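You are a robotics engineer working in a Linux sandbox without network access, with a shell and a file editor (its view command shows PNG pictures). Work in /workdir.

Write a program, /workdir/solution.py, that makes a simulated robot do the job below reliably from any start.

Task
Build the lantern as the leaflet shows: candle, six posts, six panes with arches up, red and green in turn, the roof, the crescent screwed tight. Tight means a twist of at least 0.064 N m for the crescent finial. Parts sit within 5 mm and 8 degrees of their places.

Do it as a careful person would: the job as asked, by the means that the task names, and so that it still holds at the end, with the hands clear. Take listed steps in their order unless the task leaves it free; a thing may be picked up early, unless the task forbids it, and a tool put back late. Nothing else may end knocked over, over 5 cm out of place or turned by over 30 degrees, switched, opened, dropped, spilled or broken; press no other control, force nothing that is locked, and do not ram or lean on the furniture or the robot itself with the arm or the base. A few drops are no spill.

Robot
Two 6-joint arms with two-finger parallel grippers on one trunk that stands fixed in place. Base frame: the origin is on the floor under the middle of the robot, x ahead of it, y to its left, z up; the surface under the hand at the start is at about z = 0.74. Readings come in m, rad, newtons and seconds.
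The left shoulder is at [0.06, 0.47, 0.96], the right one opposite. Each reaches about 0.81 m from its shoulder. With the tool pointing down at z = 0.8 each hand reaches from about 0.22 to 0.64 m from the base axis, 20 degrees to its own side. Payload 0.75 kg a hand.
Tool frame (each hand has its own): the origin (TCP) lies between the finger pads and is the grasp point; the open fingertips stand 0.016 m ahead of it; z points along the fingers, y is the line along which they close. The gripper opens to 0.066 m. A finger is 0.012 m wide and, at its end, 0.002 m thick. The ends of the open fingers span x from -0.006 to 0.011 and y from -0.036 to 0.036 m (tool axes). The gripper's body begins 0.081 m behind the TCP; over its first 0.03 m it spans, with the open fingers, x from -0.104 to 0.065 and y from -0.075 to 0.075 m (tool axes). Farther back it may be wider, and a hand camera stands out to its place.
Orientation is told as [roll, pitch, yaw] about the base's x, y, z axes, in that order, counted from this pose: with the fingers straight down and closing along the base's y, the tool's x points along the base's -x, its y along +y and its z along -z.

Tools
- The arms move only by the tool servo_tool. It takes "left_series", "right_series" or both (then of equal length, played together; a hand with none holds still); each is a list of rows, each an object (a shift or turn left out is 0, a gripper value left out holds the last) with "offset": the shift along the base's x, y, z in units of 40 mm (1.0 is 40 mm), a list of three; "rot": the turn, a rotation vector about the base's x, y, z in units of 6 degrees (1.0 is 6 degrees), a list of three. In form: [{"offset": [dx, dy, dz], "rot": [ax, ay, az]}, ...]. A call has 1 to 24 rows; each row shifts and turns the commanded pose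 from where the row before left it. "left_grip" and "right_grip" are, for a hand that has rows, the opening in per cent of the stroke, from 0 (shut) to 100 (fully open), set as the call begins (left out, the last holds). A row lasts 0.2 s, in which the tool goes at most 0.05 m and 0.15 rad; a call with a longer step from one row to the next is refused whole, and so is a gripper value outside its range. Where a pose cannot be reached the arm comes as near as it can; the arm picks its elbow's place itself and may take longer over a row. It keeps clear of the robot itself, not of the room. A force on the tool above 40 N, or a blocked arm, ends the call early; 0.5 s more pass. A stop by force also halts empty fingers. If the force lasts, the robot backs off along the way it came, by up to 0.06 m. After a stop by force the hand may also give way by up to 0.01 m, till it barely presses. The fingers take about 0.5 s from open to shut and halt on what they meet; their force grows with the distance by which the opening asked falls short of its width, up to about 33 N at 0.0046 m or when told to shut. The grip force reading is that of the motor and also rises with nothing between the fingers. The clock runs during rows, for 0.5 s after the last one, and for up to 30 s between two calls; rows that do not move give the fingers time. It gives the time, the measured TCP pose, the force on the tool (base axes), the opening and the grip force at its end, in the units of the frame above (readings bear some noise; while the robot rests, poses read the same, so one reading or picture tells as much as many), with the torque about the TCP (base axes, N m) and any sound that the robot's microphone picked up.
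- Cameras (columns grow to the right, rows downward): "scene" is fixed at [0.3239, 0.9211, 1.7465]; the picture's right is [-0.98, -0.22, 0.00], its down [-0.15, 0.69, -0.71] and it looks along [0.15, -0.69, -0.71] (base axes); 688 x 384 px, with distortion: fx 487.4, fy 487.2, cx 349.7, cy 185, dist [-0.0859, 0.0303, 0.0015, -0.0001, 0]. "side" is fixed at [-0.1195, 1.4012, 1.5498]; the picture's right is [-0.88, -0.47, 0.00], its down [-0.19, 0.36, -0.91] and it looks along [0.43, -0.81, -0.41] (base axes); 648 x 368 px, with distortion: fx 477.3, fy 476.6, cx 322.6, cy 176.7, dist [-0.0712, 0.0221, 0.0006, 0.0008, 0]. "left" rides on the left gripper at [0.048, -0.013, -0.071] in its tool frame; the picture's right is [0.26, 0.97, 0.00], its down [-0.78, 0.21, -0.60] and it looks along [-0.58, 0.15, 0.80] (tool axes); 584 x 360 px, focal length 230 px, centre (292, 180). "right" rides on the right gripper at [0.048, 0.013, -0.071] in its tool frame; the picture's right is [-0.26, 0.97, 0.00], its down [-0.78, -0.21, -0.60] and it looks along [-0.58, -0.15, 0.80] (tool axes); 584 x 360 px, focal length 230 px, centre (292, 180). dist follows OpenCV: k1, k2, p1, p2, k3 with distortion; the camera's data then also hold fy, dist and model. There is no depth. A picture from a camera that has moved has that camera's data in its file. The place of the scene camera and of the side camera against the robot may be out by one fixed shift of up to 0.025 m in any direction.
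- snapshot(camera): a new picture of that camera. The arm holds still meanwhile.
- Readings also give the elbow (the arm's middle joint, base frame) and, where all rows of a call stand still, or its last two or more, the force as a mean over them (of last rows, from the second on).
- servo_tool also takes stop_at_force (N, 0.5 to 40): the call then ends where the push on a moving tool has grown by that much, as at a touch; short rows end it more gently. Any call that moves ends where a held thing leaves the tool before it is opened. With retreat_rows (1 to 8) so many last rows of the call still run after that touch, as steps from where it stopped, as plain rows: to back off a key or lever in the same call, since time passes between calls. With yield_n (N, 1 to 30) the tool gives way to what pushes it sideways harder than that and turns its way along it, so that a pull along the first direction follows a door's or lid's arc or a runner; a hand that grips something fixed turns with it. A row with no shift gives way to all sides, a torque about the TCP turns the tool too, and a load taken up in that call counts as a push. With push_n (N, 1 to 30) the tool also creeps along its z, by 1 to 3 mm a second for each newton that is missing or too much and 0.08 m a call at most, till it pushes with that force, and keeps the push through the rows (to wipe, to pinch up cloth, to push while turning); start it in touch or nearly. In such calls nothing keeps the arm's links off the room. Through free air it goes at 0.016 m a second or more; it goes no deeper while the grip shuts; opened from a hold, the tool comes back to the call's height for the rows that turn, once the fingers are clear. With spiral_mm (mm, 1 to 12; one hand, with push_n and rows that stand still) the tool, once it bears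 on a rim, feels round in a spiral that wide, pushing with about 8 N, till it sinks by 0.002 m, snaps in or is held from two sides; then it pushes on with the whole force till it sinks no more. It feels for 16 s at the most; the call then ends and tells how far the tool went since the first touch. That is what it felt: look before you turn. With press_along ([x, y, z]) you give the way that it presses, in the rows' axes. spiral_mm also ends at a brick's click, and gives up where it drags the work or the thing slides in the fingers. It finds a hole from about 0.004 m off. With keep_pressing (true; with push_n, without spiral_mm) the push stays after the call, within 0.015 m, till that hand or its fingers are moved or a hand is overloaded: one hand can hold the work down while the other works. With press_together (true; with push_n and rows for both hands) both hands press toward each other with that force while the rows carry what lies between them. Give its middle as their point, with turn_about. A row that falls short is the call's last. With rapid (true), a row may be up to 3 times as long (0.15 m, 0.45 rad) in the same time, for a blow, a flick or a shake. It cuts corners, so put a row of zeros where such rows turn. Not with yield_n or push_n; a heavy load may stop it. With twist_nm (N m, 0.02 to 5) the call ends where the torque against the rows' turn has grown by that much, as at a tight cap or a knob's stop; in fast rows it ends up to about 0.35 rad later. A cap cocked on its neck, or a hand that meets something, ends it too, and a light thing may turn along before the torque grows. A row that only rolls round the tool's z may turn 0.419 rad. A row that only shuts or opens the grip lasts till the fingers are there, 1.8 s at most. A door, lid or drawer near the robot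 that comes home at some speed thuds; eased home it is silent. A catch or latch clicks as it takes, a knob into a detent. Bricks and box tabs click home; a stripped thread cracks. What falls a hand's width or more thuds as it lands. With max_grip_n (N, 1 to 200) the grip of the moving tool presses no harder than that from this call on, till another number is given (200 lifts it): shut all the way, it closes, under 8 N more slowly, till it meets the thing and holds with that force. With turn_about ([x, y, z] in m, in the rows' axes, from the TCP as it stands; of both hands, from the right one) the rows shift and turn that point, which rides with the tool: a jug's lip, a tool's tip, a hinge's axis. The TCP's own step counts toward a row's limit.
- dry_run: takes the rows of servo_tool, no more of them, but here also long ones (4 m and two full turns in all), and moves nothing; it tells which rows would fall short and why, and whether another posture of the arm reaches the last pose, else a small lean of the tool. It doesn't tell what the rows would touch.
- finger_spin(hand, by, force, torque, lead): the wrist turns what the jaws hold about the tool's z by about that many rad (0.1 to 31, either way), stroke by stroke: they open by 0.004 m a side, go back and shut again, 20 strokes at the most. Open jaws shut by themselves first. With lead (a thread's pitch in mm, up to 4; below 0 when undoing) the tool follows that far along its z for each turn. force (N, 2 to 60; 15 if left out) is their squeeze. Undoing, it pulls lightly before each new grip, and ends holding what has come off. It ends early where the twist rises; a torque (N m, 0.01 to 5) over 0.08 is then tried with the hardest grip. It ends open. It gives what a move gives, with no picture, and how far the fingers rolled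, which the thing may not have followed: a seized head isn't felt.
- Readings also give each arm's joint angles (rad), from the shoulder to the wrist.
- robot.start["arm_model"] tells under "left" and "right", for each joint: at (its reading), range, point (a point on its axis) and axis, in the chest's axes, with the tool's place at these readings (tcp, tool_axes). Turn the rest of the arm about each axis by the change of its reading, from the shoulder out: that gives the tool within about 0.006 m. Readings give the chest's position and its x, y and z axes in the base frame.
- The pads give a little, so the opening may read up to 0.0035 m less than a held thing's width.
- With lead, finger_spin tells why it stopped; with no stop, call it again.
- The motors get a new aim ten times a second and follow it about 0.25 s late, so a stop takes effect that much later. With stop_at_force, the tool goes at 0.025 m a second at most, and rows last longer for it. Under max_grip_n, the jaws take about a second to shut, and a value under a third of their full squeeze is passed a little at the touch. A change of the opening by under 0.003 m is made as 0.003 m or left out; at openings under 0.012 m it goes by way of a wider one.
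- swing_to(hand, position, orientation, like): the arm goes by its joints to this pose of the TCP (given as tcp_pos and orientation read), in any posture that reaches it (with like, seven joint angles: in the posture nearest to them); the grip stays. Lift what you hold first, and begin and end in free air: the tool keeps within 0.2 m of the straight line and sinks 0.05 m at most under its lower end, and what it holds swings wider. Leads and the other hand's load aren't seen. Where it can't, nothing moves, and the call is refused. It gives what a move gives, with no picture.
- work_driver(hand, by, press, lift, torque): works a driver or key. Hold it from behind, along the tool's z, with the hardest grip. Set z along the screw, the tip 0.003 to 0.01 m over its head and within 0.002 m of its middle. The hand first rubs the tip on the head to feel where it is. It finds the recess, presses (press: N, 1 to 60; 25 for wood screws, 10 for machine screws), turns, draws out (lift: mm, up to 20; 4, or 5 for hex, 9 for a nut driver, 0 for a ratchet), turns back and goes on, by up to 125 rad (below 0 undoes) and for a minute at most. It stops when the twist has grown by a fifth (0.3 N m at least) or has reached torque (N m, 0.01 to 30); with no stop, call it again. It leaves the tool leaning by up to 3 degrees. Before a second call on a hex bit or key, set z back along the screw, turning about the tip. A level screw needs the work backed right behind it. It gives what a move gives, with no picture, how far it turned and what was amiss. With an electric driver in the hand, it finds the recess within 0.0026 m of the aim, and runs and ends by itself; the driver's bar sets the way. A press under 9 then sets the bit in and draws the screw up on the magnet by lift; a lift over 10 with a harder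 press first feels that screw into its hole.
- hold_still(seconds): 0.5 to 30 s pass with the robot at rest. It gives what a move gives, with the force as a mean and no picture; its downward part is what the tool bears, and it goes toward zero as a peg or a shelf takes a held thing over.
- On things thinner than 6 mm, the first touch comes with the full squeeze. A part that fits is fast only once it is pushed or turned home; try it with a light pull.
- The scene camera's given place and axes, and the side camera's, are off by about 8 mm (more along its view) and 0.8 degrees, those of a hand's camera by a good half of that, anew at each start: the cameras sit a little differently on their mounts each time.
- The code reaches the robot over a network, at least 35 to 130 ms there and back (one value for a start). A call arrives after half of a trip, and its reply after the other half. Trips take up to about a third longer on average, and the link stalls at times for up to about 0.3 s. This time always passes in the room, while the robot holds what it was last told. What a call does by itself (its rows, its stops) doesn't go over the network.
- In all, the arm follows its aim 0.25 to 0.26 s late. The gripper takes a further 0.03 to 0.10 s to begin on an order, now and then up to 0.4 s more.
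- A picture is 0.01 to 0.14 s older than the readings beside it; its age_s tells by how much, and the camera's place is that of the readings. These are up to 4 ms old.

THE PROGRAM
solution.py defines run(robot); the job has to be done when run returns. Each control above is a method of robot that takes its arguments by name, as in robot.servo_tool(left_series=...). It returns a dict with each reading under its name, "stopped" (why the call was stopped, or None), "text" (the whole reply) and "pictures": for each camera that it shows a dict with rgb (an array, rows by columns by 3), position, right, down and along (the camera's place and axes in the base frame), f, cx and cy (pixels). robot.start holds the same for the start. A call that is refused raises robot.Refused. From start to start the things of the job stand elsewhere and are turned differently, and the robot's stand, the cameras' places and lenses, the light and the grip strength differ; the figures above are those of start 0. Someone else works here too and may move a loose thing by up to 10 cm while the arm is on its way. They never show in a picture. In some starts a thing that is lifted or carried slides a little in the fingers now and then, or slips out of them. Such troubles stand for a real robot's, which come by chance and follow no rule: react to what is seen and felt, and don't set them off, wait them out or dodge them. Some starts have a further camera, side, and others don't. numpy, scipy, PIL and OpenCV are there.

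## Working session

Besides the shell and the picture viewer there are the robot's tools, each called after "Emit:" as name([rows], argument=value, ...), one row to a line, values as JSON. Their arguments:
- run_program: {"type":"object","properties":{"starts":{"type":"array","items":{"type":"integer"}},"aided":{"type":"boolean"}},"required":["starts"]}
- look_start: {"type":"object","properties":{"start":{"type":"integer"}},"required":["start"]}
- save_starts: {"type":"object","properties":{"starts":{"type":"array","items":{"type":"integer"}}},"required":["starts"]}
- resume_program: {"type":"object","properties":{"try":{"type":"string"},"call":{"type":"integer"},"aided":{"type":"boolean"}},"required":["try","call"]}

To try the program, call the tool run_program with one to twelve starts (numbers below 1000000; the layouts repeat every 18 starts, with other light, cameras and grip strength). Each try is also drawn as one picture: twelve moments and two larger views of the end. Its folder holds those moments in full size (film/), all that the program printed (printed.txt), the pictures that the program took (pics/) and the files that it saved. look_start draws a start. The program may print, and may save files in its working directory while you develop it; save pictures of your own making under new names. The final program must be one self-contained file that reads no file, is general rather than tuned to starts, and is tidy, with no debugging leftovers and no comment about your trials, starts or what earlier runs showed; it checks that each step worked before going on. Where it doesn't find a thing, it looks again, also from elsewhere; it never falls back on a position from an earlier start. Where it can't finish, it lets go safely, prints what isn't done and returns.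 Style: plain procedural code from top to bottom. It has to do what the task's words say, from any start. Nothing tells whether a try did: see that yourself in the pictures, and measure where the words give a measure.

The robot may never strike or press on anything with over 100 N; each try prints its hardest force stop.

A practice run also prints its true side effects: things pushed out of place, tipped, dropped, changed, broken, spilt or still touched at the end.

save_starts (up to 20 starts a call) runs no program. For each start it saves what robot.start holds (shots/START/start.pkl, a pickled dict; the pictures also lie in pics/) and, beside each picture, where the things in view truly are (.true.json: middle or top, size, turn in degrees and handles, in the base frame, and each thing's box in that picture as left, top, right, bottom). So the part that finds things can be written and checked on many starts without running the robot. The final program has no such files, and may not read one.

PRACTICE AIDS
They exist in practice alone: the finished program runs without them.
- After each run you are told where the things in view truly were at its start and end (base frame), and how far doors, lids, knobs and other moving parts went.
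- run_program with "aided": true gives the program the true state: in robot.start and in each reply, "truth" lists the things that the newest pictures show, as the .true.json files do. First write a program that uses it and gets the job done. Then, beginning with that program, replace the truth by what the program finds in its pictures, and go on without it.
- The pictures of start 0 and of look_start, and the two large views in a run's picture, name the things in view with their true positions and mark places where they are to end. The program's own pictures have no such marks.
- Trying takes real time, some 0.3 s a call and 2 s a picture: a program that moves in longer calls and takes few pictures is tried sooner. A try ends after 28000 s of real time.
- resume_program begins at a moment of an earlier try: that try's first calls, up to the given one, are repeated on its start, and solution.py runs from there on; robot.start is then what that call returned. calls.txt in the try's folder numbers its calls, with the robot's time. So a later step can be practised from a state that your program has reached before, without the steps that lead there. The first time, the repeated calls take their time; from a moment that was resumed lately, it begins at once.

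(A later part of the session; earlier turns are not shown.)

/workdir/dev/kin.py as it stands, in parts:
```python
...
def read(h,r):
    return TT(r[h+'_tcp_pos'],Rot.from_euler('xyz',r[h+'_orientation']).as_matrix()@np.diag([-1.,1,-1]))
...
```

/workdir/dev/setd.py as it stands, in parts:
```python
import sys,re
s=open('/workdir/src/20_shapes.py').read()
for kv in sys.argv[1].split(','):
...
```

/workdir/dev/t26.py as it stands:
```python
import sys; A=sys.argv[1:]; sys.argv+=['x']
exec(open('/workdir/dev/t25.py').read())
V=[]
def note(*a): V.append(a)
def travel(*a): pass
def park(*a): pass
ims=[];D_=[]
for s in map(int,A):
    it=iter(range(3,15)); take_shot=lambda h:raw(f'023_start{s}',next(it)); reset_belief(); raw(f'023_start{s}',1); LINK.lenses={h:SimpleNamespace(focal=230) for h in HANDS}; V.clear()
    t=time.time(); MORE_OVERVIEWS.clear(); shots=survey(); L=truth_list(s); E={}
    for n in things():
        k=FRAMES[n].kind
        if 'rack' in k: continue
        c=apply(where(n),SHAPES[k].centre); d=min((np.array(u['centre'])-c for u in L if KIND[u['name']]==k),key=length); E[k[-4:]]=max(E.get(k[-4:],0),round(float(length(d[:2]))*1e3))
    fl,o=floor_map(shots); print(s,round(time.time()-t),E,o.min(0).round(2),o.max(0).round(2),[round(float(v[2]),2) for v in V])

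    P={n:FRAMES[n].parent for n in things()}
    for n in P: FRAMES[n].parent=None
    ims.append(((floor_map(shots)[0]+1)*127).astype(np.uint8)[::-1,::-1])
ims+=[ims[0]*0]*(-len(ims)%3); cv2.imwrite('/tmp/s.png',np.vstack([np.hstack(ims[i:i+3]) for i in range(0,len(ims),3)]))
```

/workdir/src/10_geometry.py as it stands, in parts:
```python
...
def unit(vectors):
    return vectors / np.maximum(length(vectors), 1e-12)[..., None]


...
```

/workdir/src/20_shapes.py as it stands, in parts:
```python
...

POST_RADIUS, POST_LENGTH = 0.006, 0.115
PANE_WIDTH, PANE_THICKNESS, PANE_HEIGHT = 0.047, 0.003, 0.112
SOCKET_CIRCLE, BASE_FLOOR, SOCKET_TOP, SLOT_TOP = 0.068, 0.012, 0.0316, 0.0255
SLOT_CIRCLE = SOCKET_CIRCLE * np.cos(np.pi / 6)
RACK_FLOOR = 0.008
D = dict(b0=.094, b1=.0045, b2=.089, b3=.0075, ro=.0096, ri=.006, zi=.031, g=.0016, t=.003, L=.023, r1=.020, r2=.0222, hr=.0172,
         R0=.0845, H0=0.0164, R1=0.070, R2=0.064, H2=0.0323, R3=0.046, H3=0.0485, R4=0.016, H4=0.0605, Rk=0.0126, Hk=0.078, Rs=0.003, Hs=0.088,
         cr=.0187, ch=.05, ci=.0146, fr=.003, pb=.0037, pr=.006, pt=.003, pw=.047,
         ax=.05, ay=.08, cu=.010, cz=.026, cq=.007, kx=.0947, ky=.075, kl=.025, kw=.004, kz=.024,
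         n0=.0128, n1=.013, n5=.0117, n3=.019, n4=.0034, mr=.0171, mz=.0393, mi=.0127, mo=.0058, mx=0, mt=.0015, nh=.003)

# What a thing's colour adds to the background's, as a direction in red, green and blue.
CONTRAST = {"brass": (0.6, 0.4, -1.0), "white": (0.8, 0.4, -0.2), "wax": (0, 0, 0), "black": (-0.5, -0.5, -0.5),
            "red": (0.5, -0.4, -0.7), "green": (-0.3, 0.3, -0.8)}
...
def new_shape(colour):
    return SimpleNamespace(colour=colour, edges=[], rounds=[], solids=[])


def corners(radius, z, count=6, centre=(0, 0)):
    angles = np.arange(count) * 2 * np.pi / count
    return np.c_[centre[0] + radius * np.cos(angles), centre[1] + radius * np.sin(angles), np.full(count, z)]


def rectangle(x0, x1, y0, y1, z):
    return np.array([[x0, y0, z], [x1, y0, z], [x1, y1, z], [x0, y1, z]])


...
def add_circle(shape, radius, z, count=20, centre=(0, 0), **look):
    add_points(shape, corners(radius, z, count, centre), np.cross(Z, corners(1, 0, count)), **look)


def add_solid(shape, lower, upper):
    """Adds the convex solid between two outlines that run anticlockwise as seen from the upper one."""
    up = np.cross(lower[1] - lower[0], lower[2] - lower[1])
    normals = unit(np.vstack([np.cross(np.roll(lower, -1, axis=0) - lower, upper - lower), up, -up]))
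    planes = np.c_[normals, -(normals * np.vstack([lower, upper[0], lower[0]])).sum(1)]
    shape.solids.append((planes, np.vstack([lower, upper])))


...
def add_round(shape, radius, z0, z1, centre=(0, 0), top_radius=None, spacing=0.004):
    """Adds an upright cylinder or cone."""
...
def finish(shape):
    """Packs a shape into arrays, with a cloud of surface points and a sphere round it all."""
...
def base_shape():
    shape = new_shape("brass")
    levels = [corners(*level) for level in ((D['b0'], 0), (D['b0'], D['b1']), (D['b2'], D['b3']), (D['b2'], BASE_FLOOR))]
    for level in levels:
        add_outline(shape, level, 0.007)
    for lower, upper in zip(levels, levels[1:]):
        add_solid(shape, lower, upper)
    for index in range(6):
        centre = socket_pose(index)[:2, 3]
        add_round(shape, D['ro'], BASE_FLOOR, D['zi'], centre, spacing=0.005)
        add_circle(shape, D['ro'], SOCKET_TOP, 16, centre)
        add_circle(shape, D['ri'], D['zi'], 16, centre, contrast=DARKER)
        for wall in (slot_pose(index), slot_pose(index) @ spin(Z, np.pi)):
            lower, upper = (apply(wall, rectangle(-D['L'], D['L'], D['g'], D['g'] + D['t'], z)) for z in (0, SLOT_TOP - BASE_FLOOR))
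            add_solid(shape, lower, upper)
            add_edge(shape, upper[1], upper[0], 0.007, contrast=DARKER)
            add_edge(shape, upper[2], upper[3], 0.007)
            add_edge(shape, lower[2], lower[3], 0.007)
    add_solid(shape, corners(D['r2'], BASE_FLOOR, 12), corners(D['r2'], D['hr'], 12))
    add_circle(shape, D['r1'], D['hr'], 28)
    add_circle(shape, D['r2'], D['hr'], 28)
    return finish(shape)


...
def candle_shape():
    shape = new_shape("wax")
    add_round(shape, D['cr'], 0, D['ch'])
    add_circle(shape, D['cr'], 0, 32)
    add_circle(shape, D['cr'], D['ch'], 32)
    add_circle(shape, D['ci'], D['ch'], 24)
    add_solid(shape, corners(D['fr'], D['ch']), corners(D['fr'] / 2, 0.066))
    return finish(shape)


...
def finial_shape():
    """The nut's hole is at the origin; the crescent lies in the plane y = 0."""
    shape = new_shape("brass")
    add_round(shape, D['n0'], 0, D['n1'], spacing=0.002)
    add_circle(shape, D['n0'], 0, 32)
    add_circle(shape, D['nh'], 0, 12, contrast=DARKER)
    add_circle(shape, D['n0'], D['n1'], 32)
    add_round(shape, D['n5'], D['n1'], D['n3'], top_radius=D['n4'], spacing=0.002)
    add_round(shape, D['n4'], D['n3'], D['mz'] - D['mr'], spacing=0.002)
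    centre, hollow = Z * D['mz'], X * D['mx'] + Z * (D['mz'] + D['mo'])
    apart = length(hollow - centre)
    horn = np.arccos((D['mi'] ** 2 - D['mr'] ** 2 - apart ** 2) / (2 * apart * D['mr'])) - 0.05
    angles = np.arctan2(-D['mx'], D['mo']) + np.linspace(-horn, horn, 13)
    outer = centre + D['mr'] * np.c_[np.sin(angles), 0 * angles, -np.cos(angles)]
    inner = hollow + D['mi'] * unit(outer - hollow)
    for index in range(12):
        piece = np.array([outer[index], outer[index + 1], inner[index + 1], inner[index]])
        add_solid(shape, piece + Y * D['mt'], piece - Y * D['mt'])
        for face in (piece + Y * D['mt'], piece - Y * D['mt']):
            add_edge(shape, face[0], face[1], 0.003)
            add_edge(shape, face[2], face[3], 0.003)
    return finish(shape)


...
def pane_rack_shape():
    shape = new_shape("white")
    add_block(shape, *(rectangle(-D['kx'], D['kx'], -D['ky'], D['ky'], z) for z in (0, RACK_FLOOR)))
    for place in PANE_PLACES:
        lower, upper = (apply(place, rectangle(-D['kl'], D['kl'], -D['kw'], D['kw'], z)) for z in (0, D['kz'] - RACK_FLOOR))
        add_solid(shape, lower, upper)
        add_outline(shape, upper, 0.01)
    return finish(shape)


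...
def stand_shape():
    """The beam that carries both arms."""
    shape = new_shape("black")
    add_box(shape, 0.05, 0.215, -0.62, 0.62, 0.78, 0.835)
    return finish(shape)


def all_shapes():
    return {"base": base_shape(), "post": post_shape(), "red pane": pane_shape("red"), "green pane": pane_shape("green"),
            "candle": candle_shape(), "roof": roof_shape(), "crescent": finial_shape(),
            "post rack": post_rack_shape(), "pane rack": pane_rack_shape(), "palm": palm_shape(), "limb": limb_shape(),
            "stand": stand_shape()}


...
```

```bash
cd /workdir; for e in e2 e4 e8 e9 e10 e11; do echo "# $e"; cat dev/$e.py; done
```

```text
# e2
def run(robot):
    connect(_Rb(robot)); h='left'; park('right'); R=[]; s=start_no()
    p=np.array([.42,.1,1.0]); T=pose(p,tool_axes(az_of(h,p),.1,.3)); az=az_of(h,p); tan=np.array([-np.sin(az),np.cos(az),0])
    def step(d,r,n,tag):
        C=ARMS[h].command; ARMS[h].command=pose(C[:3,3]+d,turn(r)@C[:3,:3])
        servo(h,[{'offset':list(d/n/.04),'rot':list(r/n/ROW_TURN)}]*n+[{}]); 
        rr=LINK.reply; R.append((tag,ARMS[h].command.copy(),arm_chain(h,ARMS[h].joints)[0],np.array(rr['left_joint angles']),rr['time_s']))
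    axis={3:-Z,4:tan,5:None}[s]
    for size,n,m in ((.0003,1,20),(.001,1,20),(.003,1,16),(.003,4,16),(.008,1,10),(.008,4,10)):
        if axis is None:
            goto(h,T)
            for k in range(m): step(0*Z,Z*size*5,n,(size,n))
        else:
            goto(h,shift(*(-.04*axis))@T); step(.025*axis,0*Z,2,'pre')
            for k in range(m): step(size*axis,0*Z,n,(size,n))
    _pk.dump(R,open('rec.pkl','wb'))
# e4
DEEP=.012
def run(robot):
    resume(robot,'/workdir/runs/012_start3/cp_d.pkl'); h='right'; o='left'; A=ARMS[h]
    sync(h,pose((.3,-.3,1.04),tool_axes(.6,.1)))
    for n in things():
        if FRAMES[n].parent=='base': loosen(n,spread(.001,.01))
    put('pane rack','mat',inverse(where('mat'))@shift(.4115,-.2465,where('mat')[2,3])@spin(Z,np.radians(-1)),spread((.001,.001,0),(0,0,.01)))
    for i,p in enumerate(PANE_PLACES): put(f'pane {i}','pane rack',p,spread((.0005,.0005,.0002),(.025,.005,.02)))
    k=0; n='pane 3'; B=where('base'); p=(B@slot_pose(k))[:3,3]+.04*Z
    trav(o,view_at(o,p,.2,.45,ang=.75)); look(o,['base']); log(ARMS[o].joints)
    c,G,goal=pane_plan(h,n,k); pick(h,n,G,.018,lift=.03); L=['base',n]
    T=lambda z,off=(0,0):where('base')@goal@shift(*off,z)@inverse(FRAMES[n].local)
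    trav(h,pose(-.017*unit((where('base')@goal)[:3,3]-where('base')[:3,3])*(1,1,0))@T(.03),speed=.1); loosen(n,spread(.0005,.01)); look(h,L); look(o,L); checkpoint('h'); log(A.joints)
    for off in ((0,0),(0,.001),(0,-.001),(0,.002),(0,-.002)):
        move_straight(h,T(.029,off)); move_straight(h,T(.024,off)); look(h,L); look(o,L)
        line_up(h,T(.024,off),FRAMES[n].local[:3,3],.0004,3); log('HOVER',mm(off),rel(n,goal),'sag',mm(A.sag))
        W=where(h); z0=(inverse(goal)@relate(n,'base')[0])[2,3]; last=W
        for z in (.016,.009):
            nxt=shift(z=z-z0)@W; follow(h,straight_path(h,last,nxt,.04),free=False); last=nxt; log('  to',mm(z),rel(n,goal),LINK.reply[h+'_ft_force'])
        loosen(n,spread(.0005,.005)); look(o,L); look(h,L); log('  seen',rel(n,goal)); follow(h,straight_path(h,last,shift(z=.005)@W,.04),free=False); loosen(n,spread(.0005,.01))
run=guarded(run)
# e8
def find(n):
    slacken(n,.001); L=with_support(n)[::-1]; log('find',n,inspect(nearer_hand(n),*L))
def rel(n,goal): return mm(to_step(inverse(goal)@relate(n,'base')[0]))
def run(robot):
    resume(robot,'/workdir/runs/018_start3/cp_h.pkl'); n='pane 3'; h='right'; o='left'; A=ARMS[h]; L=['base',n]
    goal=min([slot_pose(0)@s for s in YAWS[::6]],key=lambda g:length(to_step(inverse(g)@relate(n,'base')[0])))
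    look(o,*L); look(h,*L)
    for s,tilt,dx,dy,dz in ((1,.06,0,0,0),(-1,.06,0,0,0),(1,0,0,0,0),(-1,0,0,0,0),(1,.06,.002,0,0),(-1,.06,-.002,0,0),(1,.06,0,0,.002),(-1,.06,0,0,-.002)):
        T=lambda y,z,t=tilt:where('base')@goal@shift(dx,s*y+dy,z+dz)@spin(X,s*t)@inverse(FRAMES[n].local)
        move_straight(h,T(.019,.031)); move_straight(h,T(.012,.024)); look(o,*L); look(h,*L)
        line_up(h,T(.012,.024),FRAMES[n].local[:3,3],.001,2); log('HOVER',s,tilt,mm([dx,dy,dz]),rel(n,goal),'inhand',mm(to_step(FRAMES[n].local))[:3])
        follow(h,straight_path(h,where(h),T(.003,.014),.025),free=False); last=T(.003,.014); log('   diag',rel(n,goal),LINK.reply[h+'_ft_force'])
        for y in np.arange(.001,-.014,-.002):
            nxt=T(y,.0105); follow(h,straight_path(h,last,nxt,.008),free=False); last=nxt; r=rel(n,goal); log('   ',mm(y),r,LINK.reply[h+'_ft_force'])
            if r[2]<12.5 or s*r[1]<-3.5: break
        if r[2]<12.5:
            for z in (.009,.004):
                nxt=T(s*r[1]/1e3,z,0); follow(h,straight_path(h,last,nxt,.01),free=False); last=nxt; log('    down',mm(z),rel(n,goal),LINK.reply[h+'_ft_force'])
        slacken(n,.0005); look(o,*L); look(h,*L); log('  SEEN',rel(n,goal)); move_straight(h,shift(z=.028-rel(n,goal)[2]/1e3)@where(h),.04); slacken(n,.0005); look(o,*L)
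run=guarded(run)
# e9
def find(n):
    slacken(n,.001); L=with_support(n)[::-1]; log('find',n,inspect(nearer_hand(n),*L))
def rel(n,goal): return mm(to_step(inverse(goal)@relate(n,'base')[0]))
def run(robot):
    resume(robot,'/workdir/runs/012_start3/cp_d.pkl'); ARMS['right'].sag=SAG.copy()
    swing('right',PARKED['right']); park('left')
    put('pane rack','mat',inverse(where('mat'))@shift(.4115,-.2465,where('mat')[2,3])@spin(Z,np.radians(-1)),spread((.001,.001,0),(0,0,.01)))
    for i,p in enumerate(PANE_PLACES): put(f'pane {i}','pane rack',p,spread((.0005,.0005,.0002),(.025,.005,.02)))
    n='roof'; seat=shift(z=.12); f0=LINK.reply['left_ft_force']
    h,goal=get_hold(n,[where('base')@seat]); o=OTHER[h]; log(h,ARMS[h].joints,f0,LINK.reply[h+'_ft_force'],mm(ARMS[h].sag)); checkpoint('r')
    G=inverse(FRAMES[n].local); P=pose((.47,.14,1.03),goal[:3,:3]); travel(h,joints_for(h,P@G)); look(h,n); log(mm(ARMS[h].sag),mm(to_step(G@FRAMES[n].local)))
    c=where(n)[:3,3]
    for lean,d,da in ((1.7,.2,0),(1.9,.17,.1),(1.5,.2,.2)):
        T=viewpoint(o,c,d,tool_axes(heading(c-SHOULDER[o])+da,lean),(0,-60)); q=joints_for(o,T); log(q,T[:3,3],strain(q))
        try: travel(o,q,FULL_OPENING); look(o,n)
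        except Trouble as e: log(e)
run=guarded(run)
# e10
def find(n):
    slacken(n,.001); L=with_support(n)[::-1]; log('find',n,inspect(nearer_hand(n),*L))
def rel(n,goal,s='base'): return mm(to_step(inverse(goal)@relate(n,s)[0]))
def run(robot):
    resume(robot,'/workdir/runs/021_start3/cp_r.pkl'); n='roof'; h='left'; o='right'; seat=shift(z=.117)
    _,goal=best_ending(n,[where('base')@seat]); goal=inverse(where('base'))@goal
    T=lambda z:where('base')@goal@shift(z=z)@inverse(FRAMES[n].local)
    travel(h,joints_for(h,T(.03))); look(h,n,'base'); inspect(o,'base',n); move_straight(h,T(.018)); look(o,'base',n); line_up(h,T(.018),FRAMES[n].local[:3,3],.0007,3); log('hover',rel(n,goal),ARMS[h].joints)
    last=where(h)
    for z in (.008,.003,-.002,-.006,-.009):
        follow(h,straight_path(h,last,T(z),.03),free=False); last=T(z); log(mm(z),rel(n,goal),LINK.reply[h+'_ft_force'])
    slacken(n,.001); look(o,'base',n); log('seen',rel(n,goal)); follow(h,[ARMS[h].joints],free=False); let_go(h,.0252,'base'); slacken(n,.002); look(o,'base',n); look(h,n); log('left',rel(n,goal))
    checkpoint('s'); n='crescent'; seat=shift(z=.078)
    axial=[i for i,g in enumerate(GRIPS[n]) if g.tool[2,2]<-.999]; log(axial)
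    h,goal=get_hold(n,[where('roof')@seat],{k:axial for k in HANDS}); log(h,mm(to_step(inverse(FRAMES[n].local)))); checkpoint('t')
run=guarded(run)
# e11
OVERVIEWS = [(0.48, 0.05, 0.38, 0.3, 0), (0.50, 0.05, 0.34, 0.5, 1.3), (0.42, 0.1, 0.36, 0.4, 2.6),
             (0.44, 0.25, 0.38, 0.1, 0), (0.50, 0.12, 0.34, 0.5, -1.3), (0.56, 0.22, 0.37, 0.45, 0)]
def overview(hand,x,y,distance,lean,roll):
    point=np.array([x,y*SIDE[hand],where('mat')[2,3]])
    return joints_for(hand,viewpoint(hand,point,distance,tool_axes(heading(point-SHOULDER[hand]),lean,roll*SIDE[hand])))
def run(robot):
    connect(_Rb(robot))
    for h in HANDS: swing(h,PARKED[h])
    for h in HANDS:
        for v in OVERVIEWS: travel(h,overview(h,*v)); take_shot(h)
        park(h)
    p=robot.snapshot(camera='scene')
run=guarded(run)
```

View /workdir/start0/pics/000_scene.png

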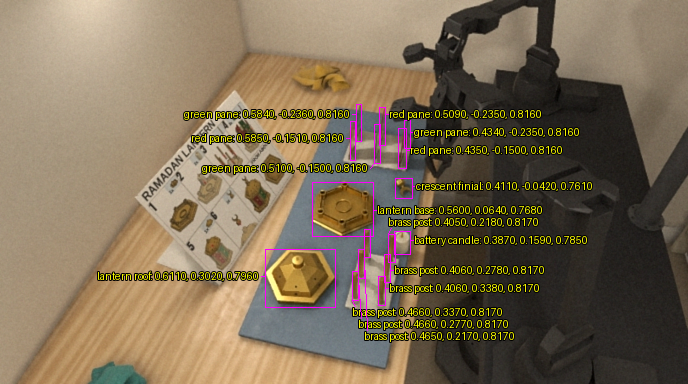

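```bash
cd /workdir; cat dev/t25.py dev/t17.py; cat dev/exh.py | head -80; ls runs | tail -20; cat shots/0/pics/000_scene.true.json | head -c 2500
```

```text
exec(open('/workdir/dev/lib.py').read()); exec(open('dev/t17.py').read().split('ims=[]')[0].split('\n',1)[1])
def note(*a): print('   ',*a)
def raw(run,n):
    d=pickle.load(open(f'/workdir/runs/{run}/s/{n}.pkl','rb')); d['pic']['rgb']=cv2.imdecode(d['png'],1)
    for h in HANDS: note_joints(h,d['state']['ARMS'][h].joints); ARMS[h].opening=d['state']['ARMS'][h].opening
    loosen(d['hand'],PICTURE_NOISE); return new_shot(d['hand'],d['pic'])
if __name__=='__main__' and len(sys.argv)<2:
  for s in (0,1,2,8,10,11,12,13,14,17):
    L=truth_list(s); b=[t for t in L if t['name'].endswith('base')][0]['centre']
    for n in (3,9):
        reset_belief(); shot=keep(raw(f'023_start{s}',n)); t=time.time(); m,_,f=detect('base',[shot],6,5)
        print(s,n,round(m,2),f and ((where(shot.camera)@f.seen)[:3,3]-b).round(3),round(time.time()-t,1))
exec(open('/workdir/dev/lib.py').read())
import json
KIND={'lantern base':'base','battery candle':'candle','brass post':'post','red pane':'red pane','green pane':'green pane','lantern roof':'roof','crescent finial':'crescent'}
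def truth_list(s):
    L=[]
    for f in glob.glob(f'/workdir/shots/{s%18}/pics/*.true.json'):
        for t in json.load(open(f))['things']:
            if t['name'] in KIND and not any(length(np.array(t['centre'])-u['centre'])<.004 for u in L): L.append(t)
    return L
ims=[]
for s in range(18):
    L=truth_list(s); G=lambda n:np.array([t['centre'][:2] for t in L if t['name'].endswith(n)])
    im=np.full((250,420,3),255,np.uint8); P=lambda p:(int(230-p[1]*400),int(300-p[0]*400))
    for h in HANDS:
        for r in (.52,): cv2.circle(im,P(SHOULDER[h]),int(r*400),(200,200,200),1)
    e=G('post')[:,0].min()-.055; cv2.line(im,P((e,.6)),P((e,-.6)),(0,0,255),1)
    for n,r,c in (('base',.094,(200,150,0)),('roof',.0845,(150,100,0)),('candle',.019,(0,0,0)),('finial',.028,(255,0,255))): cv2.circle(im,P(G(n)[0]),int(r*400),c,1)
    for n,a,b in (('post',.05,.08),('pane',.095,.075)):
        c=G(n).mean(0); cv2.rectangle(im,P(c-(a,b)),P(c+(a,b)),(0,150,0),1)
    f=[t for t in L if t['name'].endswith('finial')][0]; a=np.radians(f['yaw']); cv2.line(im,P(G('finial')[0]),P(G('finial')[0]+.028*np.array([np.sin(a),-np.cos(a)])),(255,0,255),1)
    b=G('base')[0]; cv2.putText(im,f"{s} L{length(b-SHOULDER['left'][:2]):.2f} R{length(b-SHOULDER['right'][:2]):.2f}",(3,14),0,.5,(0,0,0),1); ims.append(im[:225])
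cv2.imwrite('/tmp/lay.png',np.vstack([np.hstack(ims[i:i+3]) for i in range(0,18,3)])[...,::-1])
def tool_axes(az,tilt,roll=0): return turn(Z*az)@turn(-Y*tilt)@np.diag([-1.,1,-1])@turn(Z*roll)
def az_of(h,p): return heading(np.asarray(p)-SHOULDER[h])
def goto(h,T,speed=.2,**k): return follow(h,joint_path(h,ARMS[h].joints,joints_for(h,T),speed),**k)
def view_at(h,p,dist,tilt,roll=0,daz=0,ang=.3):
    R=tool_axes(az_of(h,p)+daz,tilt,roll); d=R@unit(np.array([-np.sin(ang),.06*SIDE[h],np.cos(ang)]))
    return pose(np.asarray(p)-dist*d-R@camera_mount(h)[:3,3],R)
def look(h,names=None,q=.55):
    shot=take_shot(h); out={}
    for n in names or sorted(things(),key=lambda n:-shape_of(n).radius):
        f=fit_thing(shot,n)
        if f is None: continue
        ok=f.quality>q and f.surprise<6 and len(f.trust)>20
        if ok: accept(shot,n,f)
        out[n]=f"{'' if ok else 'X'}{f.quality:.2f}/{len(f.trust)}/{f.surprise:.1f}"
    log('shot',shot.n,h,' '.join(f'{k}:{v}' for k,v in out.items())); return shot
def calib(h):
    c=where('base')[:3,3]; 
    for d,t,r in ((.28,.4,0),(.22,.7,0),(.22,.5,1.3),(.26,.3,2.6),(.2,.6,-1.3)):
        goto(h,view_at(h,c,d,t+.1*(h=='right'),r*SIDE[h])); look(h,['base']); 
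    log(h,mm(ARMS[h].offsets))
def park(h): goto(h,pose((.3,.36*SIDE[h],1.03),tool_axes(-.4*SIDE[h],.2)))
def err(h,T): W=where(h); return np.r_[mm(W[:3,3]-T[:3,3]),mm(turn_vector(W[:3,:3]@T[:3,:3].T))]
def trav(h,T,opening=None,speed=.18):
    t=_tm.process_time(); q=joints_for(h,T); o=max(ARMS[h].opening,opening or 0)
    if not within_reach(q): raise Exception('UNREACHABLE')
    P=plan_path(h,ARMS[h].joints,q,o,surroundings(h),load_of(h),speed)
    if P is None: raise Exception('NO PATH')
    log('trav',h,len(P),'rows cpu',round(_tm.process_time()-t,2)); r=follow(h,P,**({} if opening is None else dict(opening=opening))); assert np.abs(ARMS[h].joints-q).max()<.1,(ARMS[h].joints,q)
def best_grasp(h,Tos,point,yaws,tilts,opening,ignore=()):
    room=surroundings(h,ignore); best=None
    for yaw in yaws:
        for tilt in tilts:
            G=pose(point,tool_axes(yaw,tilt))@shift(-.003,0,0); c=abs(tilt)
            for To in Tos:
                q=joints_for(h,To@G); q2=joints_for(h,shift(z=.035)@To@G)
                if not(within_reach(q) and within_reach(q2)): c=1e9; break
                c+=.05*abs(q[5])+.1*abs(q[3])+(best is not None and c>best[0] or 100*max(0,.004-arm_gap(h,q,opening,room))*10)
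            if best is None or c<best[0]: best=(c,G,yaw,tilt)
    log('grasp',h,np.array([best[0],best[2],best[3]])); return best[1]
def pick(h,n,G,opening,force=None,lift=.035):
    trav(h,shift(z=.05)@where(n)@G,opening); L=[k for k in (FRAMES[n].parent,n) if k!='mat']; look(h,L); move_straight(h,shift(z=.025)@where(n)@G); look(h,L)
    move_straight(h,where(n)@G); line_up(h,where(n)@G,np.zeros(3),.0007); log('at grasp',err(h,where(n)@G))
    set_grip(h,0,max_grip_n=force or 200); log('gripped',n,mm(ARMS[h].opening),LINK.reply[h+'_grasp_force'],err(h,where(n)@G)); assert ARMS[h].opening>.0008; attach(n,h); loosen(n,spread(.001,.02))
    if lift: move_straight(h,shift(z=lift)@where(h)); look(h,[n]); log('in hand',n,mm(to_step(G@FRAMES[n].local)),mm(ARMS[h].opening))
def rel(n,goal): return mm(to_step(inverse(goal)@relate(n,'base')[0]))
def place(h,n,goal,rim,opening,off=(0,0),over=.003):
    T=lambda z:where('base')@shift(*off,z)@goal@inverse(FRAMES[n].local); o=OTHER[h]
    trav(h,T(rim+.02)); loosen(n,spread(.0005,.01)); look(h); look(o); move_straight(h,T(rim+.004)); look(h); look(o)
    line_up(h,T(rim+.004),FRAMES[n].local[:3,3],.0004); log('hover',n,rel(n,goal))
    for z in (rim-.004,-over):
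        d=T(z)[2,3]-where(h)[2,3]; follow(h,straight_path(h,where(h),shift(z=d)@where(h),.04),free=False); log(' pushed',mm(z),rel(n,goal),LINK.reply[h+'_ft_force'],mm(ARMS[h].opening))
    loosen(n,spread(.002,.02)); loosen('base',spread((.001,.001,0),(0,0,.01))); look(o); log(' seen',rel(n,goal))
    set_grip(h,opening); attach(n,'base'); loosen(n,spread(.002,.02)); move_straight(h,shift(z=.04)@where(h)); look(o); look(h); log(' left',rel(n,goal),mm(FRAMES['base'].local[:3,3]))
def sync(h,T):
    r=LINK.robot.swing_to(hand=h,position=T[:3,3].tolist(),orientation=Rotation.from_matrix(T[:3,:3]@np.diag([-1.,1,-1])).as_euler('xyz').tolist(),like=list(LINK.reply[h+'_joint angles']))
    take_readings(r); A=ARMS[h]; A.aim=arm_joints(h,T); A.sag=SAG.copy(); log('sync',h,mm(A.aim-A.joints))
def observer(h,p,dist=.2):
    for t in (.7,.6,.5,.4,.3):
        T=view_at(h,p,dist,t,ang=.55); q=joints_for(h,T)
        if within_reach(q): return T
def pane_plan(h,n,k):
    best=None; room=surroundings(h)
    for flip in (0,np.pi):
        goal=slot_pose(k)@spin(Z,flip)
        for side in (0,np.pi):
            for lean in np.arange(-.9,.91,.1):
                G=spin(Z,side)@shift(0,0,PANE_HEIGHT-DEEP)@spin(Y,np.pi+lean)@shift(-.003,0,0); c=abs(lean)
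                for To in (where(n),where('base')@goal):
                    q=joints_for(h,To@G); q2=joints_for(h,shift(z=.04)@To@G)
                    if not(within_reach(q) and within_reach(q2)): c=1e9; break
                    c+=.05*abs(q[5])+.1*abs(q[3])+1000*max(0,.004-arm_gap(h,q,.018,room))+3*max(0,1.15-q2[2])
                if best is None or c<best[0]: best=(c,G,goal,lean,side,flip)
    log('PANE',n,'slot',k,np.array([best[0],*best[3:]])); return best[:3]
014_start3
015_start3
016_start22
016_start3
017_start3
018_start3
019_start3
020_start3
021_start3
022_start3
023_start0
023_start1
023_start10
023_start11
023_start12
023_start13
023_start14
023_start17
023_start2
023_start8
{"time_s": 0.0, "things": [{"name": "lantern base", "centre": [0.56, 0.064, 0.768], "size": [0.188, 0.163, 0.032], "yaw": -80.0, "tilt": 0, "foot_top_z": [0.752, 0.784], "box": [312, 182, 373, 236]}, {"name": "battery candle", "centre": [0.387, 0.159, 0.785], "size": [0.038, 0.038, 0.066], "yaw": -122.0, "tilt": 0, "foot_top_z": [0.752, 0.818], "box": [394, 231, 410, 254]}, {"name": "brass post", "centre": [0.406, 0.338, 0.817], "size": [0.012, 0.012, 0.115], "yaw": -91.0, "tilt": 0, "foot_top_z": [0.76, 0.875], "box": [378, 276, 385, 305]}, {"name": "red pane", "centre": [0.435, -0.15, 0.816], "size": [0.047, 0.003, 0.112], "yaw": -91.0, "tilt": 2, "foot_top_z": [0.76, 0.872], "box": [398, 128, 406, 168]}, {"name": "brass post", "centre": [0.406, 0.278, 0.817], "size": [0.012, 0.012, 0.115], "yaw": -91.0, "tilt": 0, "foot_top_z": [0.76, 0.875], "box": [384, 254, 390, 282]}, {"name": "green pane", "centre": [0.51, -0.15, 0.816], "size": [0.047, 0.003, 0.112], "yaw": -91.0, "tilt": 2, "foot_top_z": [0.76, 0.872], "box": [374, 124, 380, 163]}, {"name": "brass post", "centre": [0.405, 0.218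, 0.817], "size": [0.012, 0.012, 0.115], "yaw": -91.0, "tilt": 0, "foot_top_z": [0.76, 0.875], "box": [388, 234, 395, 262]}, {"name": "red pane", "centre": [0.585, -0.151, 0.816], "size": [0.047, 0.003, 0.112], "yaw": -91.0, "tilt": 2, "foot_top_z": [0.76, 0.872], "box": [350, 121, 355, 160]}, {"name": "brass post", "centre": [0.466, 0.337, 0.817], "size": [0.012, 0.012, 0.115], "yaw": -91.0, "tilt": 0, "foot_top_z": [0.76, 0.875], "box": [352, 271, 358, 300]}, {"name": "green pane", "centre": [0.434, -0.235, 0.816], "size": [0.047, 0.003, 0.112], "yaw": -91.0, "tilt": 2, "foot_top_z": [0.76, 0.872], "box": [404, 120, 410, 148]}, {"name": "brass post", "centre": [0.466, 0.277, 0.817], "size": [0.012, 0.012, 0.115], "yaw": -91.0, "tilt": 0, "foot_top_z": [0.76, 0.875], "box": [358, 249, 364, 278]}, {"name": "red pane", "centre": [0.509, -0.235, 0.816], "size": [0.047, 0.003, 0.112], "yaw": -91.0, "tilt": 2, "foot_top_z": [0.76, 0.872], "box": [379, 107, 385, 145]}, {"name": "brass post", "centre": [0.465, 0.217, 0.817], "size": [0.012, 0.012, 0.115], "yaw": -91.0, "tilt": 0, "foot_top_z": [0.76, 0.875], "box": [364, 229, 370, 257]}, {"name": "green pane", "centre": [0.584, -0.236, 0.816], "size": [0.047, 0.003, 0.112], "yaw": -91.0, "tilt": 2, "foot_top_z": [0.76, 0.872], "box": [356, 104, 361, 141]}, {"name": "lantern roof", "centre": [0.611, 0.302, 0.796], "size": [0.169, 
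```

```bash
cd /workdir; python3 dev/t17.py; cat dev/e3.py dev/e5.py | head -60
```

```text
def run(robot):
    connect(_Rb(robot)); from_truth(truth_list(start_no()))
    park('right'); calib('left'); look('left',['left']); park('left'); calib('right'); look('right',['right']); checkpoint('a')
    Y12=np.arange(12)*np.pi/6; h='left'
    trav('right',view_at('right',where('base')[:3,3]+.03*Z,.25,.9))
    c=where('candle'); goal=shift(z=BASE_FLOOR)@spin(Z,heading(relate('candle','base')[0][:,0]))
    G=best_grasp(h,[c,where('base')@goal],(0,0,.035),Y12,(0,.2,.4,.6),.055); pick(h,'candle',G,.055); place(h,'candle',goal,.006,.055,over=.001); checkpoint('b')
    B=where('base'); new=shift(.35-B[0,3],0-B[1,3])@B; k=min(range(6),key=lambda k:(B@slot_pose(k))[0,3]-.5*(B@slot_pose(k))[1,3])
    G=slot_pose(k)@best_grasp(h,[B@slot_pose(k),new@slot_pose(k)],(0,0,.018),(0,np.pi),(-.4,-.2,0,.2,.4),.025,['base'])
    trav('right',view_at('right',new[:3,3]+.03*Z,.25,.9)); pick(h,'base',G,.025,lift=0)
    move_straight(h,new@G,.05,free=False); log('dragged',err(h,new@G),LINK.reply[h+'_ft_force']); loosen('base',spread(.003,.05)); look('right'); log(mm(to_step(G@FRAMES['base'].local)))
    set_grip(h,.025); attach('base','mat'); loosen('base',spread(.003,.05)); move_straight(h,shift(z=.08)@where(h)); look('right'); look(h); log('base',mm(to_step(inverse(new)@where('base')))); checkpoint('c')
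    order=sorted(range(6),key=lambda k:(where('base')@socket_pose(k))[1,3]); posts=sorted([n for n in things() if FRAMES[n].kind=='post'],key=lambda n:where(n)[1,3])
    for n,k,off in zip(posts,order,((0,0),(0,0),(.001,0),(0,.001),(-.002,0),(0,-.002))):
        goal=socket_pose(k); goal=goal@spin(Z,heading(relate(n,'base')[0][:,0])-k*np.pi/3-.6)
        G=best_grasp(h,[where(n),where('base')@goal],(0,0,POST_LENGTH-.008),Y12,(0,.15,.3),.03); pick(h,n,G,.03); place(h,n,goal,.02,.025,off)
    checkpoint('d')
def run(robot):
    resume(robot,'/workdir/runs/010_start3/cp_d.pkl'); h='right'; A=ARMS[h]
    log(robot.start['right_joint angles'],A.joints,robot.start['left_joint angles'],ARMS['left'].joints)
    r=LINK.robot.swing_to(hand=h,position=[.28,-.3,1.04],orientation=[0,0,0],like=[.6,.3,0,1.3,0,1.5,.6,][:7]); take_readings(r); log(r['text'][:1500]); log(r['right_joint angles'],A.joints)
    A.sag=SAG.copy(); A.aim=A.joints+SAG
    r=LINK.robot.servo_tool(right_series=[{}]); take_readings(r); log(r['right_joint angles'],A.joints,r['right_tcp_pos'])
    r=LINK.robot.servo_tool(right_series=[{'offset':[0,0,.01]}]); take_readings(r); log(r['right_joint angles'],A.joints,r['right_tcp_pos'])
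    park('right'); log(LINK.reply['right_joint angles'],A.joints,A.aim,LINK.reply['right_tcp_pos']); checkpoint('d')
run=guarded(run)
```

View /tmp/lay.png

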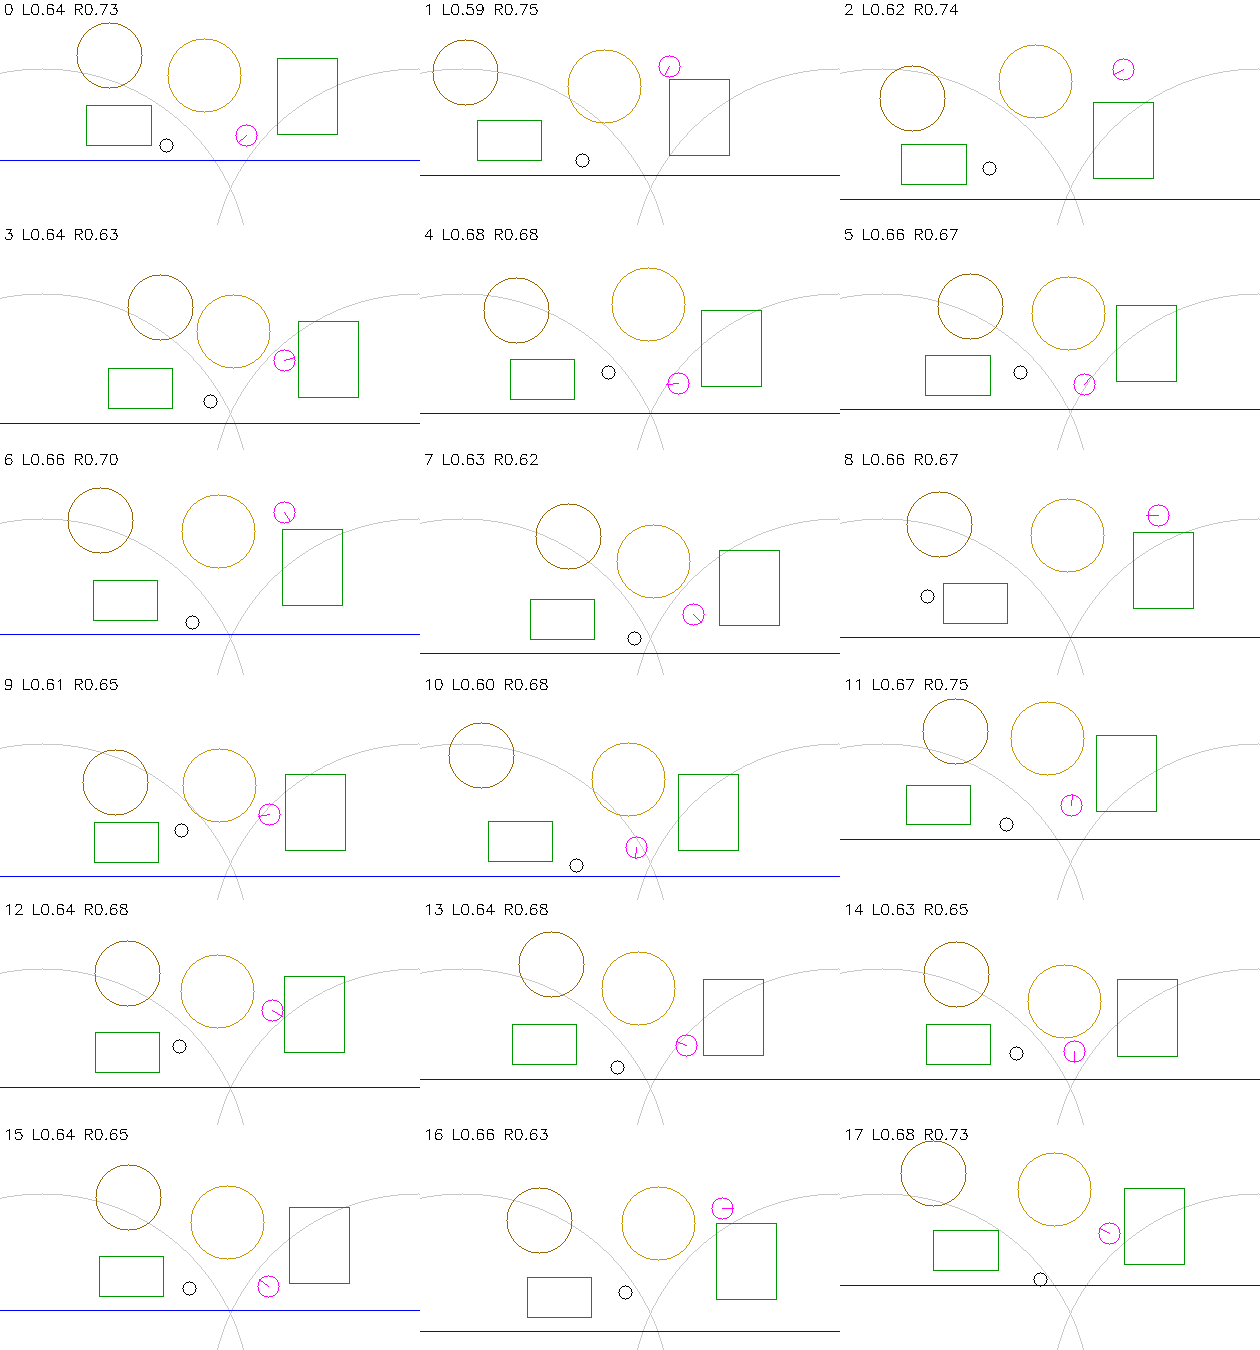

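```bash
cd /workdir; cp -r src tmp/src_v1; python3 - <<'E'
import re
p='src/20_shapes.py'; s=open(p).read()
a=s.index("D = dict("); b=s.index("\n# What a thing's colour")
s=s[:a]+'''CANDLE_RADIUS, CANDLE_HEIGHT = 0.0187, 0.05
KNOB_RADIUS, KNOB_TOP, STUD_TOP = 0.0126, 0.078, 0.088
NUT_RADIUS = 0.0128
'''+s[b:]
rep={
"((D['b0'], 0), (D['b0'], D['b1']), (D['b2'], D['b3']), (D['b2'], BASE_FLOOR))":"((0.094, 0), (0.094, 0.0045), (0.089, 0.0075), (0.089, BASE_FLOOR))",
"add_round(shape, D['ro'], BASE_FLOOR, D['zi'], centre":"add_round(shape, 0.0096, BASE_FLOOR, 0.031, centre",
"add_circle(shape, D['ro'], SOCKET_TOP":"add_circle(shape, 0.0096, SOCKET_TOP",
"add_circle(shape, D['ri'], D['zi'],":"add_circle(shape, POST_RADIUS, 0.031,",
"rectangle(-D['L'], D['L'], D['g'], D['g'] + D['t'], z)":"rectangle(-0.023, 0.023, 0.0016, 0.0046, z)",
"corners(D['r2'], BASE_FLOOR, 12), corners(D['r2'], D['hr'], 12)":"corners(0.0222, BASE_FLOOR, 12), corners(0.0222, WELL_TOP, 12)",
"D['r1'], D['hr']":"0.02, WELL_TOP","D['r2'], D['hr']":"0.0222, WELL_TOP",
"D['pr']":"POST_RADIUS","D['cr']":"CANDLE_RADIUS","D['ch']":"CANDLE_HEIGHT","D['ci']":"0.0146","D['fr'] / 2":"0.0015","D['fr']":"0.003",
"D['R0']":"0.0845","D['H0']":"0.0164","D['R1']":"0.07","D['R2']":"0.064","D['H2']":"0.0323","D['R3']":"0.046","D['H3']":"0.0485","D['R4']":"0.016","D['H4']":"0.0605",
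"D['Rk']":"KNOB_RADIUS","D['Hk']":"KNOB_TOP","D['Rs']":"0.003","D['Hs']":"STUD_TOP",
"D['n0']":"NUT_RADIUS","D['n1']":"0.013","D['nh']":"0.003","D['n5']":"0.0117","D['n3']":"0.019","D['n4']":"0.0034","D['mz'] - D['mr']":"0.0222",
"D['ax']":"0.05","D['ay']":"0.08","D['cu']":"0.01","D['cz']":"0.026","D['kx']":"0.0947","D['ky']":"0.075","D['kl']":"0.025","D['kw']":"0.004","D['kz'] - RACK_FLOOR":"0.016",
"SOCKET_CIRCLE, BASE_FLOOR, SOCKET_TOP, SLOT_TOP = 0.068, 0.012, 0.0316, 0.0255":"SOCKET_CIRCLE, BASE_FLOOR, WELL_TOP, SLOT_TOP, SOCKET_TOP = 0.068, 0.012, 0.0172, 0.0255, 0.0316",
}
a=s.index("    centre, hollow = Z * D['mz']"); b=s.index("    for index in range(12):\n        piece")
s=s[:a]+'''    centre, hollow = Z * 0.0393, Z * 0.0451
    angles = np.linspace(-2.55, 2.55, 13)
    outer = centre + 0.0171 * np.c_[np.sin(angles), 0 * angles, -np.cos(angles)]
    inner = hollow + 0.0127 * unit(outer - hollow)
'''+s[b:]
rep["D['mt']"]="0.0015"
for k,v in rep.items():
    assert k in s,k
    s=s.replace(k,v)
assert "D['" not in s
s=s.replace('''def all_shapes():''','''def leaflet_shape():
    """The room kept free for the leaflet, behind the mat's far edge."""
    shape = new_shape("white")
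    add_solid(shape, rectangle(0.01, 0.2, -0.4, 0.4, 0), rectangle(0.06, 0.2, -0.4, 0.4, 0.25))
    return finish(shape)


def all_shapes():''').replace('''"stand": stand_shape()}''','''"stand": stand_shape(), "leaflet": leaflet_shape()}''')
open(p,'w').write(s)
import numpy as np
print(np.arccos((.0127**2-.0171**2-.0058**2)/(2*.0058*.0171))-.05)
E
python3 dev/t26.py 17 2>&1 | tail -5
```

```text
2.5010003707465214
    return take_shot(hand)
  File "/workdir/dev/t26.py", line 9, in <lambda>
    it=iter(range(3,15)); take_shot=lambda h:raw(f'023_start{s}',next(it)); reset_belief(); raw(f'023_start{s}',1); LINK.lenses={h:SimpleNamespace(focal=230) for h in HANDS}; V.clear()
                                                                 ~~~~^^^^
StopIteration
```

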